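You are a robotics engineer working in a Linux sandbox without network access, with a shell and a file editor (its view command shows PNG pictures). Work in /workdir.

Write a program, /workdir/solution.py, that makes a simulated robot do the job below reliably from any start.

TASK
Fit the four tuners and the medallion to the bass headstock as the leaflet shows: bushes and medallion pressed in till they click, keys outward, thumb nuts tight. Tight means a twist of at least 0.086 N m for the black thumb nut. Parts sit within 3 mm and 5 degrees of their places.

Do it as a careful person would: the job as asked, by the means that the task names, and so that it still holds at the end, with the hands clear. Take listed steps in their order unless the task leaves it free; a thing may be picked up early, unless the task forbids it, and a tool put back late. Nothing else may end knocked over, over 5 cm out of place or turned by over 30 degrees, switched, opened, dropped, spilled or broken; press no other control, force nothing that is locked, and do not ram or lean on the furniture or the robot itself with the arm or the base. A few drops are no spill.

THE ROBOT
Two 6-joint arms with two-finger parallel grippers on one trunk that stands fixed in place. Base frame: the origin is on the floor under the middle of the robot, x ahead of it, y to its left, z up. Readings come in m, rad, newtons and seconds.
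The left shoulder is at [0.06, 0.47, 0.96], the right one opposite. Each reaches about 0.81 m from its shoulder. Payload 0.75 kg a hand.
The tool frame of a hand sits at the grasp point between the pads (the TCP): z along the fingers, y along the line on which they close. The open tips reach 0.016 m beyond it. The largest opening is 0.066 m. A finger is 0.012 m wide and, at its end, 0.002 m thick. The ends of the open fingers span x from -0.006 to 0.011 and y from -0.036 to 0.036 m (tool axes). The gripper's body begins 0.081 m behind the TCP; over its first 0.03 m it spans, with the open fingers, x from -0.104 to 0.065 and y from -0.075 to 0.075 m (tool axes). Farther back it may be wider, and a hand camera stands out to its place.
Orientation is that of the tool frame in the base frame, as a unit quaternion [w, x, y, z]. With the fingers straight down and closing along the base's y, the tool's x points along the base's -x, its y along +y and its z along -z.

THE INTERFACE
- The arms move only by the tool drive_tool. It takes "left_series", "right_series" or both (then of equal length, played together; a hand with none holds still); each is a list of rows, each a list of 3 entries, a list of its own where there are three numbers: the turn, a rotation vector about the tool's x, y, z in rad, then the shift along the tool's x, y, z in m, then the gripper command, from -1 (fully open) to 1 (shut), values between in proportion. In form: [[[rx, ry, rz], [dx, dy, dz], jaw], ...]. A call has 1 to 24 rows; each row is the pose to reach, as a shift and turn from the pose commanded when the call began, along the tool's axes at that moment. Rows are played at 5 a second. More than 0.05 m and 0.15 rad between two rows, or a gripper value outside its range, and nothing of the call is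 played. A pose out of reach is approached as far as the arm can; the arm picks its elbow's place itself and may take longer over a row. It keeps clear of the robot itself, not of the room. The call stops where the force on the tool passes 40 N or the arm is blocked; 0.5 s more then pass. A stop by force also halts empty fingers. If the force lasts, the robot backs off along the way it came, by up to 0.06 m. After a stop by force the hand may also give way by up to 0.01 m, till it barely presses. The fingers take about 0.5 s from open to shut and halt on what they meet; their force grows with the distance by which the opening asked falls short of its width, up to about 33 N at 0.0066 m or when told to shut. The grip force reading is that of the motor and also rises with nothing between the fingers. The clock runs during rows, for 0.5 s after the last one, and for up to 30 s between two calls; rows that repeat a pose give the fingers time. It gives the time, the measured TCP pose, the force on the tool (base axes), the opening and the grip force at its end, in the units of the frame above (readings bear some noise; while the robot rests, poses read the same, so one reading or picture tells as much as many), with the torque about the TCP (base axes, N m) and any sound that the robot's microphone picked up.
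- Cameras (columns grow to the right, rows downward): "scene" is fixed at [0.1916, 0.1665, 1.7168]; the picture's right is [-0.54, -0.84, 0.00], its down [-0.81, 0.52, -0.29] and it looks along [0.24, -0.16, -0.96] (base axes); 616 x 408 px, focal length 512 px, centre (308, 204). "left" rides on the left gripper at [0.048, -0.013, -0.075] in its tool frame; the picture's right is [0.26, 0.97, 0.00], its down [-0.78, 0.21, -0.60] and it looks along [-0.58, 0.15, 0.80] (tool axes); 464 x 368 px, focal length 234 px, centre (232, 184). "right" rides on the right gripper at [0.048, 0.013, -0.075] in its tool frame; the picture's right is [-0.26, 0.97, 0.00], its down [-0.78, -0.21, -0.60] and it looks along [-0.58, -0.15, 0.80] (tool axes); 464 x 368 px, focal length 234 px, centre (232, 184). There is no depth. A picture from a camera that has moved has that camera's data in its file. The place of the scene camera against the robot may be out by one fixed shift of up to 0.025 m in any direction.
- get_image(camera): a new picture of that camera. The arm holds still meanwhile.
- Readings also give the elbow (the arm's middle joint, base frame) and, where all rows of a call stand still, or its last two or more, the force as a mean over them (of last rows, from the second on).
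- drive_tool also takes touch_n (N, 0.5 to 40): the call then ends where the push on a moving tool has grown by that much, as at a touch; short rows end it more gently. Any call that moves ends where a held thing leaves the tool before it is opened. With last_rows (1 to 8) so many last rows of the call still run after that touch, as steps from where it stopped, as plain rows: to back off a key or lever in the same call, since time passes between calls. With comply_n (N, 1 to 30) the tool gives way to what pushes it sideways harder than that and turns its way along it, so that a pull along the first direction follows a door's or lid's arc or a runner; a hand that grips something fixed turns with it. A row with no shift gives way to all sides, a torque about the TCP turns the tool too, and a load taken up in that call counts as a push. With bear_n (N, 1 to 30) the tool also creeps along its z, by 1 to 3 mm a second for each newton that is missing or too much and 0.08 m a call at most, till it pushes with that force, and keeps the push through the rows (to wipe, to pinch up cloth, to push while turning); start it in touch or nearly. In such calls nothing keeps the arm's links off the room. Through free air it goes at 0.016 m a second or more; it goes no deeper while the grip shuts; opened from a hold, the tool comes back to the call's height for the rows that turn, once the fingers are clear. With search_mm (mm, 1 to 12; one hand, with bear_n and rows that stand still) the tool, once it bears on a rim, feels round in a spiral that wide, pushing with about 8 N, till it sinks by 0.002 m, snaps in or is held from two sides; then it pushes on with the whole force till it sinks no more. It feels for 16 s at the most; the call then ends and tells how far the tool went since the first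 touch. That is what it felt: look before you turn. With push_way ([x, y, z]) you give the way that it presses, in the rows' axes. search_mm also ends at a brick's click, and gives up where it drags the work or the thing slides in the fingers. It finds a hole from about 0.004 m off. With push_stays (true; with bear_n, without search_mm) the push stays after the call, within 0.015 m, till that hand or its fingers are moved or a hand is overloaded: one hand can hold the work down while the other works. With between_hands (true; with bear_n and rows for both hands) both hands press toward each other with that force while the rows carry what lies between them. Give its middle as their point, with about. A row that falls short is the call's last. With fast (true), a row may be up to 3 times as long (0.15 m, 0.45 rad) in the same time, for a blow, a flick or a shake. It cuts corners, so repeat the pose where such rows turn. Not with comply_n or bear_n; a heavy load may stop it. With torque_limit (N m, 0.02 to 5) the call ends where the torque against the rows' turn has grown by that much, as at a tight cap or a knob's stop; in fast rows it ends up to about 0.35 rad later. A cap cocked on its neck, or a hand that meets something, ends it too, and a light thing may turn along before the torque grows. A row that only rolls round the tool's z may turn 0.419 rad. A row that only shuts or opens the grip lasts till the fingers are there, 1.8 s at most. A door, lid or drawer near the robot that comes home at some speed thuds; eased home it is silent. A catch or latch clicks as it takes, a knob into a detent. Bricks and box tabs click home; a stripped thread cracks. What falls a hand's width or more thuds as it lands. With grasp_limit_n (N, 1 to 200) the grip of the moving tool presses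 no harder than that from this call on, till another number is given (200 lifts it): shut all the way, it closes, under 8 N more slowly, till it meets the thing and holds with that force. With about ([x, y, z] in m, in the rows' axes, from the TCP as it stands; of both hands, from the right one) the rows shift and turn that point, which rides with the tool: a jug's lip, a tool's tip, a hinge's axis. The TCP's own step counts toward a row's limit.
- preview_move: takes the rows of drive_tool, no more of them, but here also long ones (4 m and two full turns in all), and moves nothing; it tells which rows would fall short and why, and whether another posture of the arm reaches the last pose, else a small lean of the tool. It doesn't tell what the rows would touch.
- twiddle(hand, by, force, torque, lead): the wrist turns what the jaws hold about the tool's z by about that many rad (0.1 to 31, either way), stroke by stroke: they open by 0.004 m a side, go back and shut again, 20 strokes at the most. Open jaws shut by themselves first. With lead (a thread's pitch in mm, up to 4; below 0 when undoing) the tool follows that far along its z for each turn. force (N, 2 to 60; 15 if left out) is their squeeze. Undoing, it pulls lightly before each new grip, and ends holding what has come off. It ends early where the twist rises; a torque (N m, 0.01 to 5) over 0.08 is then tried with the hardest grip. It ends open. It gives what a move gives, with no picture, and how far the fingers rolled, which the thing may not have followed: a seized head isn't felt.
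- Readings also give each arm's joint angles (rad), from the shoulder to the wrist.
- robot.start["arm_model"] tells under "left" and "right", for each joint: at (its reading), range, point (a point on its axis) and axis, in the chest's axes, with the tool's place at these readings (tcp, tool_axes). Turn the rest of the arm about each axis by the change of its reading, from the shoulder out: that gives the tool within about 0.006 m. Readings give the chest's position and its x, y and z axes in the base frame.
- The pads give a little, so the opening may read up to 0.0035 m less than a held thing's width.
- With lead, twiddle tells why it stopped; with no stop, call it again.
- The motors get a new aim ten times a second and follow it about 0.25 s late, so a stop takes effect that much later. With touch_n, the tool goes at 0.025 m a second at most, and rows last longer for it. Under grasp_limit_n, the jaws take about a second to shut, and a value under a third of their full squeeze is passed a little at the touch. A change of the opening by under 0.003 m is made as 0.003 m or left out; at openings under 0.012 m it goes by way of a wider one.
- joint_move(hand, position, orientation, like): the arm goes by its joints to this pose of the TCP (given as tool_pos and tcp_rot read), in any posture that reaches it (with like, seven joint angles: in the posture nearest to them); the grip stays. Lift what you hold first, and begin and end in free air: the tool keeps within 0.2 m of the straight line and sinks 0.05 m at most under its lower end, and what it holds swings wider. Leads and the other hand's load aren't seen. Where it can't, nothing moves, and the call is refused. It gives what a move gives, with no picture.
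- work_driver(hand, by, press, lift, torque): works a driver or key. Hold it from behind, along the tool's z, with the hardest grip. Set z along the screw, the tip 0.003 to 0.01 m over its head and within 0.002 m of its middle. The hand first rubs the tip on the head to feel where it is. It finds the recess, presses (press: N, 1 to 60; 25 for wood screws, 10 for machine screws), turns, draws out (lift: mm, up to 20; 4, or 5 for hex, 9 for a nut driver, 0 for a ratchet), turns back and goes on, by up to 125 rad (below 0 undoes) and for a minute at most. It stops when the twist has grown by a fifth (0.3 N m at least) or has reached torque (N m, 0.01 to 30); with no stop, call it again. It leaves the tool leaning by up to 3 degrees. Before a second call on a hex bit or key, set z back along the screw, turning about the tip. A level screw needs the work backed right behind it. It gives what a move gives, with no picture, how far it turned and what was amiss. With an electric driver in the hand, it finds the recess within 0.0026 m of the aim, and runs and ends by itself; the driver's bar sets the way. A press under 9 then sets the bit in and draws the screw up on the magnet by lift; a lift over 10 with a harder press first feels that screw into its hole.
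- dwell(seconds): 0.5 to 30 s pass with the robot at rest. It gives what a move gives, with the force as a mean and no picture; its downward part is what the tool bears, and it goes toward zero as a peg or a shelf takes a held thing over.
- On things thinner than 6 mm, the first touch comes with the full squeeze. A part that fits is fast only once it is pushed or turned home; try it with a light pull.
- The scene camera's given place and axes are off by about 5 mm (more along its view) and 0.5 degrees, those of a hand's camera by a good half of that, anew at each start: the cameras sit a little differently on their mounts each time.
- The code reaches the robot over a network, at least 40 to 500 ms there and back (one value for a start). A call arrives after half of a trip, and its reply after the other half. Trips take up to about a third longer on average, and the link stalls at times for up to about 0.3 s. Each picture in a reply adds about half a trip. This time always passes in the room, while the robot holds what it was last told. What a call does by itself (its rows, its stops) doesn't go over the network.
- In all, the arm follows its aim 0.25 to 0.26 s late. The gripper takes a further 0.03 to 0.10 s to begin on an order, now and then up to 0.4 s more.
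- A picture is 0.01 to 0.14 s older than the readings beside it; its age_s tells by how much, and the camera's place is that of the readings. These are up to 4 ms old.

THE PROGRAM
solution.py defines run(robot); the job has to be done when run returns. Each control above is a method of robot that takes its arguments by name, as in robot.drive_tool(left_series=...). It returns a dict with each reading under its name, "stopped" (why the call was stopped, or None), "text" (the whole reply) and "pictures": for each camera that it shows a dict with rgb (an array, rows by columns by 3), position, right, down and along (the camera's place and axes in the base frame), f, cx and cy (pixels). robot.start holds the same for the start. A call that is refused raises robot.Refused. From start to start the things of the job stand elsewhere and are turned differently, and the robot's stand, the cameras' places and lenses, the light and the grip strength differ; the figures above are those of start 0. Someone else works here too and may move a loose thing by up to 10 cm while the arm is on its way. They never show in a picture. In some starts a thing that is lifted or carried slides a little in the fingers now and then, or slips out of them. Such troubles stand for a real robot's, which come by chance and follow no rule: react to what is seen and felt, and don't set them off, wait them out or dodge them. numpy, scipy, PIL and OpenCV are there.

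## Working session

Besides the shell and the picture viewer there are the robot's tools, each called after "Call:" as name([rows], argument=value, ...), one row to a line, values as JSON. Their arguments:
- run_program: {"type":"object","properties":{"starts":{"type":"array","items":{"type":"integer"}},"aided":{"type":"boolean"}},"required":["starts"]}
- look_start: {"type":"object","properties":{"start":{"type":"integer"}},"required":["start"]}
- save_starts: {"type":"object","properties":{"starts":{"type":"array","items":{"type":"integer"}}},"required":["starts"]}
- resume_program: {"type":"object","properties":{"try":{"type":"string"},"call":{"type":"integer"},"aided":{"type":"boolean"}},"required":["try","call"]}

Start 0 reads:
time: 0.0
left_tool_pos: [0.3559, 0.2184, 1.0518]
left_tcp_rot: [-0.006, 0.001, 1.0, 0.006]
left_wrist_force: [0.5, 0.2, 0.6]
left_ft_torque: [-0.02, -0.04, 0.02]
left_finger_gap: 0.0659
left_finger_force: 0.1
left_joint angles: [0.705, 0.108, 0.0, 1.464, 0.0, 1.587, 0.702]
left_elbow: [0.13, 0.4109, 1.2521]
right_tool_pos: [0.2653, -0.1141, 1.0801]
right_tcp_rot: [-0.003, -0.002, 1.0, -0.007]
right_wrist_force: [0.3, -0.1, -0.7]
right_ft_torque: [0.02, 0.02, -0.01]
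right_finger_gap: 0.0659
right_finger_force: 0.1
right_joint angles: [1.047, 0.195, 0.0, 1.251, 0.0, 1.712, 1.044]
right_elbow: [0.1178, -0.3691, 1.2431]
chest position: [-0.0001, -0.0002, 0.9598]
chest axes: [[1.0, 0.0, 0.0], [0.0, 1.0, 0.0], [0.0, 0.0, 1.0]]
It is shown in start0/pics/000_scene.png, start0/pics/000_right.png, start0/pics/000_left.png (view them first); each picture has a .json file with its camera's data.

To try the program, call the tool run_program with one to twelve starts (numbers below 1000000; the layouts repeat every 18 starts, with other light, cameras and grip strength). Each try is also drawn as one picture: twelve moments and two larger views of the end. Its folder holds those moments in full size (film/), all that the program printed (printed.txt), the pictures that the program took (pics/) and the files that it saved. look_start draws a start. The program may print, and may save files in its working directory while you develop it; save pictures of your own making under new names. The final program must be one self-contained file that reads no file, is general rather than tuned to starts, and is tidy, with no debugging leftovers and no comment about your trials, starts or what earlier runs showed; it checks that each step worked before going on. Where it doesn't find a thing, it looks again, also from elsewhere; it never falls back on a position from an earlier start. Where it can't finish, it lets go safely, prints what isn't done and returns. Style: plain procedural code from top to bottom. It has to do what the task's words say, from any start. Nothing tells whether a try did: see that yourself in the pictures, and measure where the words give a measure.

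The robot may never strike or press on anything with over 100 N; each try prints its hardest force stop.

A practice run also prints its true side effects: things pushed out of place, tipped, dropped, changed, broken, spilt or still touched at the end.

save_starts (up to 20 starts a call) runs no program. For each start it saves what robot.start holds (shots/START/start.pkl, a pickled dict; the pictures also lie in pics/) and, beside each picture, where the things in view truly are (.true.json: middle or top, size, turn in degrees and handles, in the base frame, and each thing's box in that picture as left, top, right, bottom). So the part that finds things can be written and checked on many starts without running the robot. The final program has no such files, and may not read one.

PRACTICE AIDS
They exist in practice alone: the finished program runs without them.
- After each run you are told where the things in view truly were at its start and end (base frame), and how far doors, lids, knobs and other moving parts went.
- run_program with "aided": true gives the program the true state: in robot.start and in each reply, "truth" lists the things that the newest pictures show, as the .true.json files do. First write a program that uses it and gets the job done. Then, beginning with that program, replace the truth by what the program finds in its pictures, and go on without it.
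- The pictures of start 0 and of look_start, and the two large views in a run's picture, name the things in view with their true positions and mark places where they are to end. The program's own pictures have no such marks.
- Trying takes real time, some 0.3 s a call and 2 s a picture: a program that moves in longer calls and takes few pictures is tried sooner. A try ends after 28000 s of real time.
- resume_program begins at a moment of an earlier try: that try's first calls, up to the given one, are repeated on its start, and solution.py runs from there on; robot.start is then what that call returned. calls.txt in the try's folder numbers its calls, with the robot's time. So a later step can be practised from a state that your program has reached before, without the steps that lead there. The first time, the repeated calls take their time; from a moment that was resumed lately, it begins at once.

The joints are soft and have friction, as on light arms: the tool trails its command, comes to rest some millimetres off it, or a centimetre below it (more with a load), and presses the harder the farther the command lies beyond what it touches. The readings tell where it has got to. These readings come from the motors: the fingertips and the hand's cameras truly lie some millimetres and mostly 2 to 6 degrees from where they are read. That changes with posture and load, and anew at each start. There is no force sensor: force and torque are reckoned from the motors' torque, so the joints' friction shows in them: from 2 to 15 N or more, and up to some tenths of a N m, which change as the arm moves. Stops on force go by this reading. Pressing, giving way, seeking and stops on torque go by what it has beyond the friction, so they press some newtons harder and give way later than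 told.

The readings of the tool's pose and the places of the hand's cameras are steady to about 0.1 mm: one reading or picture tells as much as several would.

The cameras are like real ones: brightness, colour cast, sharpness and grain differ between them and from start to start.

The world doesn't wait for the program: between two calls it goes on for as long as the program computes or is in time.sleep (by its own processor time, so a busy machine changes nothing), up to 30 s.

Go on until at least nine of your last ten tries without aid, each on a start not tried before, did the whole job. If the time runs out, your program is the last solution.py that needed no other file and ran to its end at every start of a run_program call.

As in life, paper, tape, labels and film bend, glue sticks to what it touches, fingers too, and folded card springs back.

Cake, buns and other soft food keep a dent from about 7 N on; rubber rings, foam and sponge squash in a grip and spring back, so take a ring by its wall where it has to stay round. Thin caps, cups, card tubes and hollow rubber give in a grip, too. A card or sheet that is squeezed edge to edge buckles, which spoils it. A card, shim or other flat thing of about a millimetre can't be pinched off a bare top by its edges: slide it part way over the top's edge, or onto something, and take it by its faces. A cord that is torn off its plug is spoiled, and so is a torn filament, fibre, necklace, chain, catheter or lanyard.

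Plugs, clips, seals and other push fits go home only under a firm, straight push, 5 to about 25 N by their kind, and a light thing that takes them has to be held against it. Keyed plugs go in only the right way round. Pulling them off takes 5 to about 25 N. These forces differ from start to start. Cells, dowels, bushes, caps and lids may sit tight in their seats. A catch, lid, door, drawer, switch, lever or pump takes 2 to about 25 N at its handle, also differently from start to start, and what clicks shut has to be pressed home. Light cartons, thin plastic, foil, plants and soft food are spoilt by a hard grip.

```bash
cd /workdir; ls -laR . | head -50; cat start0/pics/*.json; nproc; free -g; python3 -c "import cv2, scipy, numpy; print(cv2.__version__, scipy.__version__, numpy.__version__)"
```

```text
.:
total 16
drwxr-xr-x  4 agent agent 4096 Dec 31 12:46 .
drwxr-xr-x 22 root  root  4096 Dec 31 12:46 ..
drwxr-xr-x  2 agent agent 4096 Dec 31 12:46 pics
drwxr-xr-x  3 agent agent 4096 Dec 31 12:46 start0

./pics:
total 8
drwxr-xr-x 2 agent agent 4096 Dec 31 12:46 .
drwxr-xr-x 4 agent agent 4096 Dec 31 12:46 ..

./start0:
total 12
drwxr-xr-x 3 agent agent 4096 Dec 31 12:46 .
drwxr-xr-x 4 agent agent 4096 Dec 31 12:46 ..
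drwxr-xr-x 2 agent agent 4096 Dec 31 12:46 pics

./start0/pics:
total 1020
drwxr-xr-x 2 agent agent   4096 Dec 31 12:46 .
drwxr-xr-x 3 agent agent   4096 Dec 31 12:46 ..
-rw-r--r-- 1 agent agent    194 Jan  1  1970 000_left.json
-rw-r--r-- 1 agent agent 277994 Jan  1  1970 000_left.png
-rw-r--r-- 1 agent agent    199 Jan  1  1970 000_right.json
-rw-r--r-- 1 agent agent 282048 Jan  1  1970 000_right.png
-rw-r--r-- 1 agent agent    199 Jan  1  1970 000_scene.json
-rw-r--r-- 1 agent agent 462638 Jan  1  1970 000_scene.png
{"position": [0.3081, 0.2053, 1.127], "right": [-0.2519, 0.9676, 0.0136], "down": [0.784, 0.1958, 0.5891], "along": [0.5673, 0.159, -0.808], "f": 234.5, "cx": 232.0, "cy": 184.0, "age_s": 0.045}{"position": [0.2175, -0.0997, 1.1552], "right": [0.2542, 0.967, -0.0164], "down": [0.7807, -0.1951, 0.5937], "along": [0.5709, -0.1637, -0.8045], "f": 234.5, "cx": 232.0, "cy": 184.0, "age_s": 0.03}{"position": [0.1916, 0.1665, 1.7168], "right": [-0.5389, -0.8423, 0.0], "down": [-0.8063, 0.5159, -0.2893], "along": [0.2437, -0.1559, -0.9572], "f": 511.9, "cx": 308.0, "cy": 204.0, "age_s": 0.046}2
               total        used        free      shared  buff/cache   available
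Mem:               3           0           3           0           0           3
Swap:              0           0           0
4.12.0 1.16.1 2.3.5
```

View /workdir/start0/pics/000_scene.png

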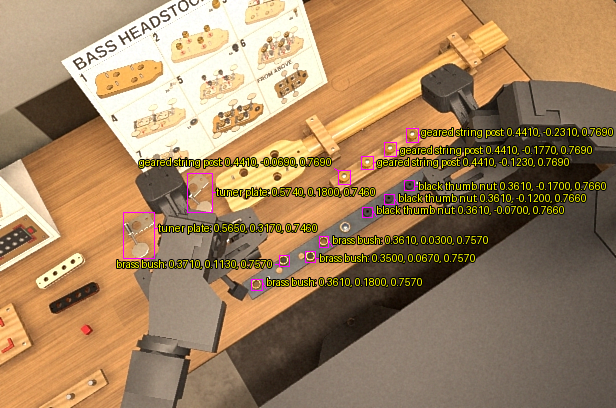

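View /workdir/start0/pics/000_right.png

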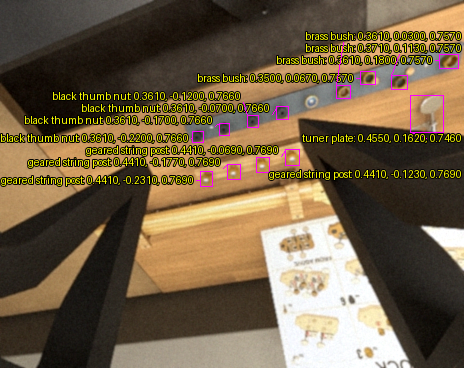

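View /workdir/start0/pics/000_left.png

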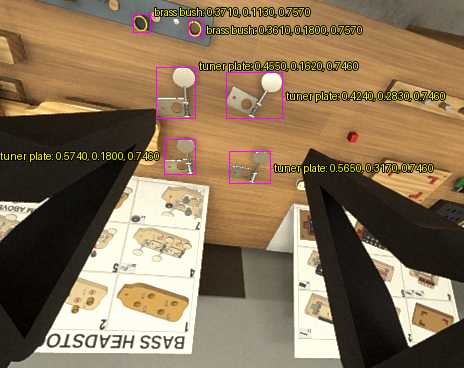

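Call:
save_starts(starts=[0,1,2,3,4,5,6,7,8,9,10,11,12,13,14,15,16,17])

```text
shots/0: start.pkl, pics/000_scene.true.json, pics/000_right.true.json, pics/000_left.true.json
shots/1: start.pkl, pics/000_scene.true.json, pics/000_right.true.json, pics/000_left.true.json
shots/2: start.pkl, pics/000_scene.true.json, pics/000_right.true.json, pics/000_left.true.json
shots/3: start.pkl, pics/000_scene.true.json, pics/000_right.true.json, pics/000_left.true.json
shots/4: start.pkl, pics/000_scene.true.json, pics/000_right.true.json, pics/000_left.true.json
shots/5: start.pkl, pics/000_scene.true.json, pics/000_right.true.json, pics/000_left.true.json
shots/6: start.pkl, pics/000_scene.true.json, pics/000_right.true.json, pics/000_left.true.json
shots/7: start.pkl, pics/000_scene.true.json, pics/000_right.true.json, pics/000_left.true.json
shots/8: start.pkl, pics/000_scene.true.json, pics/000_right.true.json, pics/000_left.true.json
shots/9: start.pkl, pics/000_scene.true.json, pics/000_right.true.json, pics/000_left.true.json
shots/10: start.pkl, pics/000_scene.true.json, pics/000_right.true.json, pics/000_left.true.json
shots/11: start.pkl, pics/000_scene.true.json, pics/000_right.true.json, pics/000_left.true.json
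shots/12: start.pkl, pics/000_scene.true.json, pics/000_right.true.json, pics/000_left.true.json
shots/13: start.pkl, pics/000_scene.true.json, pics/000_right.true.json, pics/000_left.true.json
shots/14: start.pkl, pics/000_scene.true.json, pics/000_right.true.json, pics/000_left.true.json
shots/15: start.pkl, pics/000_scene.true.json, pics/000_right.true.json, pics/000_left.true.json
shots/16: start.pkl, pics/000_scene.true.json, pics/000_right.true.json, pics/000_left.true.json
shots/17: start.pkl, pics/000_scene.true.json, pics/000_right.true.json, pics/000_left.true.json
```

```bash
cd /workdir; ls -R shots/0; for f in shots/0/pics/*.true.json; do echo $f; cat $f; echo; done; python3 -c "
import pickle
d=pickle.load(open('shots/0/start.pkl','rb'))
for k,v in d.items():
    if k!='pictures': print(k, v)
print({k:{kk:(vv if kk!='rgb' else vv.shape) for kk,vv in v.items()} for k,v in d['pictures'].items()})
"
```

```text
shots/0:
pics
start.pkl

shots/0/pics:
000_left.json
000_left.png
000_left.true.json
000_right.json
000_right.png
000_right.true.json
000_scene.json
000_scene.png
000_scene.true.json
shots/0/pics/000_left.true.json
{"time_s": 0.0, "things": [{"name": "tuner plate", "centre": [0.455, 0.162, 0.746], "size": [0.065, 0.078, 0.012], "yaw": -78.0, "tilt": 0, "foot_top_z": [0.74, 0.753], "box": [156, 67, 195, 118]}, {"name": "geared string post", "centre": [0.441, -0.069, 0.769], "size": [0.023, 0.023, 0.051], "yaw": -90.0, "tilt": 0, "foot_top_z": [0.743, 0.794]}, {"name": "tuner plate", "centre": [0.424, 0.283, 0.746], "size": [0.065, 0.078, 0.012], "yaw": -104.0, "tilt": 0, "foot_top_z": [0.74, 0.753], "box": [226, 72, 282, 118]}, {"name": "geared string post", "centre": [0.441, -0.123, 0.769], "size": [0.023, 0.023, 0.051], "yaw": -90.0, "tilt": 0, "foot_top_z":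 [0.743, 0.794]}, {"name": "tuner plate", "centre": [0.574, 0.18, 0.746], "size": [0.065, 0.078, 0.012], "yaw": -75.0, "tilt": 0, "foot_top_z": [0.74, 0.753], "box": [164, 139, 195, 174]}, {"name": "geared string post", "centre": [0.441, -0.177, 0.769], "size": [0.023, 0.023, 0.051], "yaw": -90.0, "tilt": 0, "foot_top_z": [0.743, 0.794]}, {"name": "tuner plate", "centre": [0.565, 0.317, 0.746], "size": [0.065, 0.078, 0.012], "yaw": -90.0, "tilt": 0, "foot_top_z": [0.74, 0.753], "box": [229, 151, 270, 183]}, {"name": "geared string post", "centre": [0.441, -0.231, 0.769], "size": [0.023, 0.023, 0.051], "yaw": -90.0, "tilt": 0, "foot_top_z": [0.743, 0.794]}, {"name": "brass bush", "centre": [0.361, 0.18, 0.757], "size": [0.018, 0.017, 0.014], "yaw": -90.0, "tilt": 0, "foot_top_z": [0.75, 0.764], "box": [188, 19, 202, 37]}, {"name": "black thumb nut", "centre": [0.361, -0.07, 0.766], "size": [0.018, 0.017, 0.019], "yaw": -90.0, "tilt": 0, "foot_top_z": [0.757, 0.776]}, {"name": "brass bush", "centre": [0.371, 0.113, 0.757], "size": [0.018, 0.017, 0.014], "yaw": -92.0, "tilt": 0, "foot_top_z": [0.75, 0.764], "box": [133, 14, 150, 32]}, {"name": "black thumb nut", "centre": [0.361, -0.12, 0.766], "size": [0.018, 0.017, 0.019], "yaw": -90.0, "tilt": 0, "foot_top_z": [0.757, 0.776]}, {"name": "brass bush", "centre": [0.35, 0.067, 0.757], "size": [0.018, 0.017, 0.014], "yaw": -94.0, "tilt": 0, "foot_top_z": [0.75, 0.764]}, {"name": "black thumb nut", "centre": [0.361, -0.17, 0.766], "size": [0.018, 0.017, 0.019], "yaw": -90.0, "tilt": 0, "foot_top_z": [0.757, 0.776]}, {"name": "brass bush", "centre": [0.361, 0.03, 0.757], "size": [0.018, 0.017, 0.014], "yaw": -90.0, "tilt": 0, "foot_top_z": [0.75, 0.764]}, {"name": "black thumb nut", "centre": [0.361, -0.22, 0.766], "size": [0.018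, 0.017, 0.019], "yaw": -90.0, "tilt": 0, "foot_top_z": [0.757, 0.776]}]}
shots/0/pics/000_right.true.json
{"time_s": 0.0, "things": [{"name": "tuner plate", "centre": [0.455, 0.162, 0.746], "size": [0.065, 0.078, 0.012], "yaw": -78.0, "tilt": 0, "foot_top_z": [0.74, 0.753], "box": [410, 95, 443, 132]}, {"name": "geared string post", "centre": [0.441, -0.069, 0.769], "size": [0.023, 0.023, 0.051], "yaw": -90.0, "tilt": 0, "foot_top_z": [0.743, 0.794], "box": [285, 149, 299, 165]}, {"name": "tuner plate", "centre": [0.424, 0.283, 0.746], "size": [0.065, 0.078, 0.012], "yaw": -104.0, "tilt": 0, "foot_top_z": [0.74, 0.753]}, {"name": "geared string post", "centre": [0.441, -0.123, 0.769], "size": [0.023, 0.023, 0.051], "yaw": -90.0, "tilt": 0, "foot_top_z": [0.743, 0.794], "box": [256, 157, 269, 172]}, {"name": "tuner plate", "centre": [0.574, 0.18, 0.746], "size": [0.065, 0.078, 0.012], "yaw": -75.0, "tilt": 0, "foot_top_z": [0.74, 0.753]}, {"name": "geared string post", "centre": [0.441, -0.177, 0.769], "size": [0.023, 0.023, 0.051], "yaw": -90.0, "tilt": 0, "foot_top_z": [0.743, 0.794], "box": [227, 164, 240, 179]}, {"name": "tuner plate", "centre": [0.565, 0.317, 0.746], "size": [0.065, 0.078, 0.012], "yaw": -90.0, "tilt": 0, "foot_top_z": [0.74, 0.753]}, {"name": "geared string post", "centre": [0.441, -0.231, 0.769], "size": [0.023, 0.023, 0.051], "yaw": -90.0, "tilt": 0, "foot_top_z": [0.743, 0.794], "box": [200, 171, 212, 186]}, {"name": "brass bush", "centre": [0.361, 0.18, 0.757], "size": [0.018, 0.017, 0.014], "yaw": -90.0, "tilt": 0, "foot_top_z": [0.75, 0.764], "box": [439, 54, 458, 68]}, {"name": "black thumb nut", "centre": [0.361, -0.07, 0.766], "size": [0.018, 0.017, 0.019], "yaw": -90.0, "tilt": 0, "foot_top_z": [0.757, 0.776], "box": [276, 106, 288, 119]},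 {"name": "brass bush", "centre": [0.371, 0.113, 0.757], "size": [0.018, 0.017, 0.014], "yaw": -92.0, "tilt": 0, "foot_top_z": [0.75, 0.764], "box": [391, 75, 407, 89]}, {"name": "black thumb nut", "centre": [0.361, -0.12, 0.766], "size": [0.018, 0.017, 0.019], "yaw": -90.0, "tilt": 0, "foot_top_z": [0.757, 0.776], "box": [247, 115, 258, 127]}, {"name": "brass bush", "centre": [0.35, 0.067, 0.757], "size": [0.018, 0.017, 0.014], "yaw": -94.0, "tilt": 0, "foot_top_z": [0.75, 0.764], "box": [360, 71, 375, 84]}, {"name": "black thumb nut", "centre": [0.361, -0.17, 0.766], "size": [0.018, 0.017, 0.019], "yaw": -90.0, "tilt": 0, "foot_top_z": [0.757, 0.776], "box": [219, 123, 229, 135]}, {"name": "brass bush", "centre": [0.361, 0.03, 0.757], "size": [0.018, 0.017, 0.014], "yaw": -90.0, "tilt": 0, "foot_top_z": [0.75, 0.764], "box": [336, 85, 350, 98]}, {"name": "black thumb nut", "centre": [0.361, -0.22, 0.766], "size": [0.018, 0.017, 0.019], "yaw": -90.0, "tilt": 0, "foot_top_z": [0.757, 0.776], "box": [192, 131, 203, 142]}]}
shots/0/pics/000_scene.true.json
{"time_s": 0.0, "things": [{"name": "tuner plate", "centre": [0.455, 0.162, 0.746], "size": [0.065, 0.078, 0.012], "yaw": -78.0, "tilt": 0, "foot_top_z": [0.74, 0.753]}, {"name": "geared string post", "centre": [0.441, -0.069, 0.769], "size": [0.023, 0.023, 0.051], "yaw": -90.0, "tilt": 0, "foot_top_z": [0.743, 0.794], "box": [338, 170, 350, 184]}, {"name": "tuner plate", "centre": [0.424, 0.283, 0.746], "size": [0.065, 0.078, 0.012], "yaw": -104.0, "tilt": 0, "foot_top_z": [0.74, 0.753]}, {"name": "geared string post", "centre": [0.441, -0.123, 0.769], "size": [0.023, 0.023, 0.051], "yaw": -90.0, "tilt": 0, "foot_top_z": [0.743, 0.794], "box": [361, 156, 373, 169]}, {"name": "tuner plate", "centre": [0.574, 0.18, 0.746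], "size": [0.065, 0.078, 0.012], "yaw": -75.0, "tilt": 0, "foot_top_z": [0.74, 0.753], "box": [187, 173, 212, 212]}, {"name": "geared string post", "centre": [0.441, -0.177, 0.769], "size": [0.023, 0.023, 0.051], "yaw": -90.0, "tilt": 0, "foot_top_z": [0.743, 0.794], "box": [384, 142, 396, 156]}, {"name": "tuner plate", "centre": [0.565, 0.317, 0.746], "size": [0.065, 0.078, 0.012], "yaw": -90.0, "tilt": 0, "foot_top_z": [0.74, 0.753], "box": [123, 212, 154, 258]}, {"name": "geared string post", "centre": [0.441, -0.231, 0.769], "size": [0.023, 0.023, 0.051], "yaw": -90.0, "tilt": 0, "foot_top_z": [0.743, 0.794], "box": [406, 128, 418, 142]}, {"name": "brass bush", "centre": [0.361, 0.18, 0.757], "size": [0.018, 0.017, 0.014], "yaw": -90.0, "tilt": 0, "foot_top_z": [0.75, 0.764], "box": [251, 279, 262, 290]}, {"name": "black thumb nut", "centre": [0.361, -0.07, 0.766], "size": [0.018, 0.017, 0.019], "yaw": -90.0, "tilt": 0, "foot_top_z": [0.757, 0.776], "box": [362, 207, 372, 217]}, {"name": "brass bush", "centre": [0.371, 0.113, 0.757], "size": [0.018, 0.017, 0.014], "yaw": -92.0, "tilt": 0, "foot_top_z": [0.75, 0.764], "box": [279, 255, 289, 266]}, {"name": "black thumb nut", "centre": [0.361, -0.12, 0.766], "size": [0.018, 0.017, 0.019], "yaw": -90.0, "tilt": 0, "foot_top_z": [0.757, 0.776], "box": [384, 194, 394, 204]}, {"name": "brass bush", "centre": [0.35, 0.067, 0.757], "size": [0.018, 0.017, 0.014], "yaw": -94.0, "tilt": 0, "foot_top_z": [0.75, 0.764], "box": [305, 251, 315, 262]}, {"name": "black thumb nut", "centre": [0.361, -0.17, 0.766], "size": [0.018, 0.017, 0.019], "yaw": -90.0, "tilt": 0, "foot_top_z": [0.757, 0.776], "box": [404, 180, 414, 190]}, {"name": "brass bush", "centre": [0.361, 0.03, 0.757], "size": [0.018, 0.017, 0.014], "yaw": -90.0, "tilt":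 0, "foot_top_z": [0.75, 0.764], "box": [319, 236, 328, 247]}, {"name": "black thumb nut", "centre": [0.361, -0.22, 0.766], "size": [0.018, 0.017, 0.019], "yaw": -90.0, "tilt": 0, "foot_top_z": [0.757, 0.776]}]}
stopped None
text time: 0.0
left_tool_pos: [0.3559, 0.2184, 1.0518]
left_tcp_rot: [-0.006, 0.001, 1.0, 0.006]
left_wrist_force: [0.5, 0.2, 0.6]
left_ft_torque: [-0.02, -0.04, 0.02]
left_finger_gap: 0.0659
left_finger_force: 0.1
left_joint angles: [0.705, 0.108, 0.0, 1.464, 0.0, 1.587, 0.702]
left_elbow: [0.13, 0.4109, 1.2521]
right_tool_pos: [0.2653, -0.1141, 1.0801]
right_tcp_rot: [-0.003, -0.002, 1.0, -0.007]
right_wrist_force: [0.3, -0.1, -0.7]
right_ft_torque: [0.02, 0.02, -0.01]
right_finger_gap: 0.0659
right_finger_force: 0.1
right_joint angles: [1.047, 0.195, 0.0, 1.251, 0.0, 1.712, 1.044]
right_elbow: [0.1178, -0.3691, 1.2431]
chest position: [-0.0001, -0.0002, 0.9598]
chest axes: [[1.0, 0.0, 0.0], [0.0, 1.0, 0.0], [0.0, 0.0, 1.0]]
time 0.0
left_tool_pos [0.3559, 0.2184, 1.0518]
left_tcp_rot [-0.006, 0.001, 1.0, 0.006]
left_wrist_force [0.5, 0.2, 0.6]
left_ft_torque [-0.02, -0.04, 0.02]
left_finger_gap 0.0659
left_finger_force 0.1
left_joint angles [0.705, 0.108, 0.0, 1.464, 0.0, 1.587, 0.702]
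left_elbow [0.13, 0.4109, 1.2521]
right_tool_pos [0.2653, -0.1141, 1.0801]
right_tcp_rot [-0.003, -0.002, 1.0, -0.007]
right_wrist_force [0.3, -0.1, -0.7]
right_ft_torque [0.02, 0.02, -0.01]
right_finger_gap 0.0659
right_finger_force 0.1
right_joint angles [1.047, 0.195, 0.0, 1.251, 0.0, 1.712, 1.044]
right_elbow [0.1178, -0.3691, 1.2431]
chest position [-0.0001, -0.0002, 0.9598]
chest axes [[1.0, 0.0, 0.0], [0.0, 1.0, 0.0], [0.0, 0.0, 1.0]]
arm_model {'left': {'at': [0.70476, 0.10873, 0.0, 1.46346, -0.00017, 1.58668, 0.70145], 'range': [[-3.05433, 3.05433], [-1.81514, 1.22173], [0.0, 0.0], [0.03491, 3.10669], [-3.05433, 3.05433], [-1.8326, 2.19911], [-3.05433, 3.05433]], 'point': [[0.06, 0.47, -0.048], [0.06, 0.47, 0.0], [0.06, 0.47, 0.0], [0.1299, 0.4105, 0.2918], [0.2823, 0.281, 0.2915], [0.3585, 0.2162, 0.2913], [0.3571, 0.2174, 0.1866]], 'axis': [[0.0, 0.0, -1.0], [0.6478, 0.7618, 0.0], [0.0, 0.0, 0.0], [0.6478, 0.7618, 0.0], [-0.7618, 0.6478, 0.0015], [0.6478, 0.7618, 0.0001], [0.0132, -0.0114, 0.9998]], 'slides': [False, False, False, False, False, False, False], 'tcp': [0.3559, 0.2185, 0.0916], 'tool_axes': [[-0.9999, 0.0024, 0.0125], [0.0026, 0.9999, 0.0113], [-0.0124, 0.0114, -0.9999]]}, 'right': {'at': [1.04737, 0.19495, 0.0, 1.25175, 0.00017, 1.71147, 1.04318], 'range': [[-3.05433, 3.05433], [-1.81514, 1.22173], [0.0, 0.0], [0.03491, 3.10669], [-3.05433, 3.05433], [-1.8326, 2.19911], [-3.05433, 3.05433]], 'point': [[0.06, -0.47, -0.0481], [0.06, -0.47, 0.0], [0.06, -0.47, 0.0], [0.1182, -0.3691, 0.2828], [0.2174, -0.1972, 0.3075], [0.267, -0.1112, 0.3199], [0.2662, -0.1127, 0.2152]], 'axis': [[0.0, 0.0, 1.0], [-0.8661, 0.4998, 0.0], [0.0, 0.0, 0.0], [-0.8661, 0.4998, 0.0], [0.496, 0.8595, 0.1238], [-0.8661, 0.4998, 0.0002], [-0.0084, -0.0143, -0.9999]], 'slides':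 [False, False, False, False, False, False, False], 'tcp': [0.2654, -0.1141, 0.1202], 'tool_axes': [[-1.0, -0.0033, 0.0077], [-0.0034, 0.9999, -0.0142], [-0.0076, -0.0143, -0.9999]]}}
{'scene': {'position': array([0.1916, 0.1665, 1.7168]), 'right': array([-0.5389, -0.8423,  0.    ]), 'down': array([-0.8063,  0.5159, -0.2893]), 'along': array([ 0.2437, -0.1559, -0.9572]), 'f': 511.9, 'cx': 308.0, 'cy': 204.0, 'age_s': 0.046, 'rgb': (408, 616, 3)}, 'right': {'position': array([ 0.2175, -0.0997,  1.1552]), 'right': array([ 0.2542,  0.967 , -0.0164]), 'down': array([ 0.7807, -0.1951,  0.5937]), 'along': array([ 0.5709, -0.1637, -0.8045]), 'f': 234.5, 'cx': 232.0, 'cy': 184.0, 'age_s': 0.03, 'rgb': (368, 464, 3)}, 'left': {'position': array([0.3081, 0.2053, 1.127 ]), 'right': array([-0.2519,  0.9676,  0.0136]), 'down': array([0.784 , 0.1958, 0.5891]), 'along': array([ 0.5673,  0.159 , -0.808 ]), 'f': 234.5, 'cx': 232.0, 'cy': 184.0, 'age_s': 0.045, 'rgb': (368, 464, 3)}}
```

```bash
cd /workdir; mkdir -p v; python3 -c "
import pickle, numpy as np, cv2
from PIL import Image
ims=[pickle.load(open(f'shots/{i}/start.pkl','rb'))['pictures']['scene']['rgb'] for i in range(18)]
for k in range(3):
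    a=ims[k*6:k*6+6]
    Image.fromarray(np.vstack([np.hstack(a[0:2]),np.hstack(a[2:4]),np.hstack(a[4:6])])).save(f'v/sc{k}.png')
Image.fromarray(cv2.resize(ims[0],None,fx=3,fy=3,interpolation=cv2.INTER_CUBIC)).save('v/s0big.png')
"
```

```text
(no output)
```

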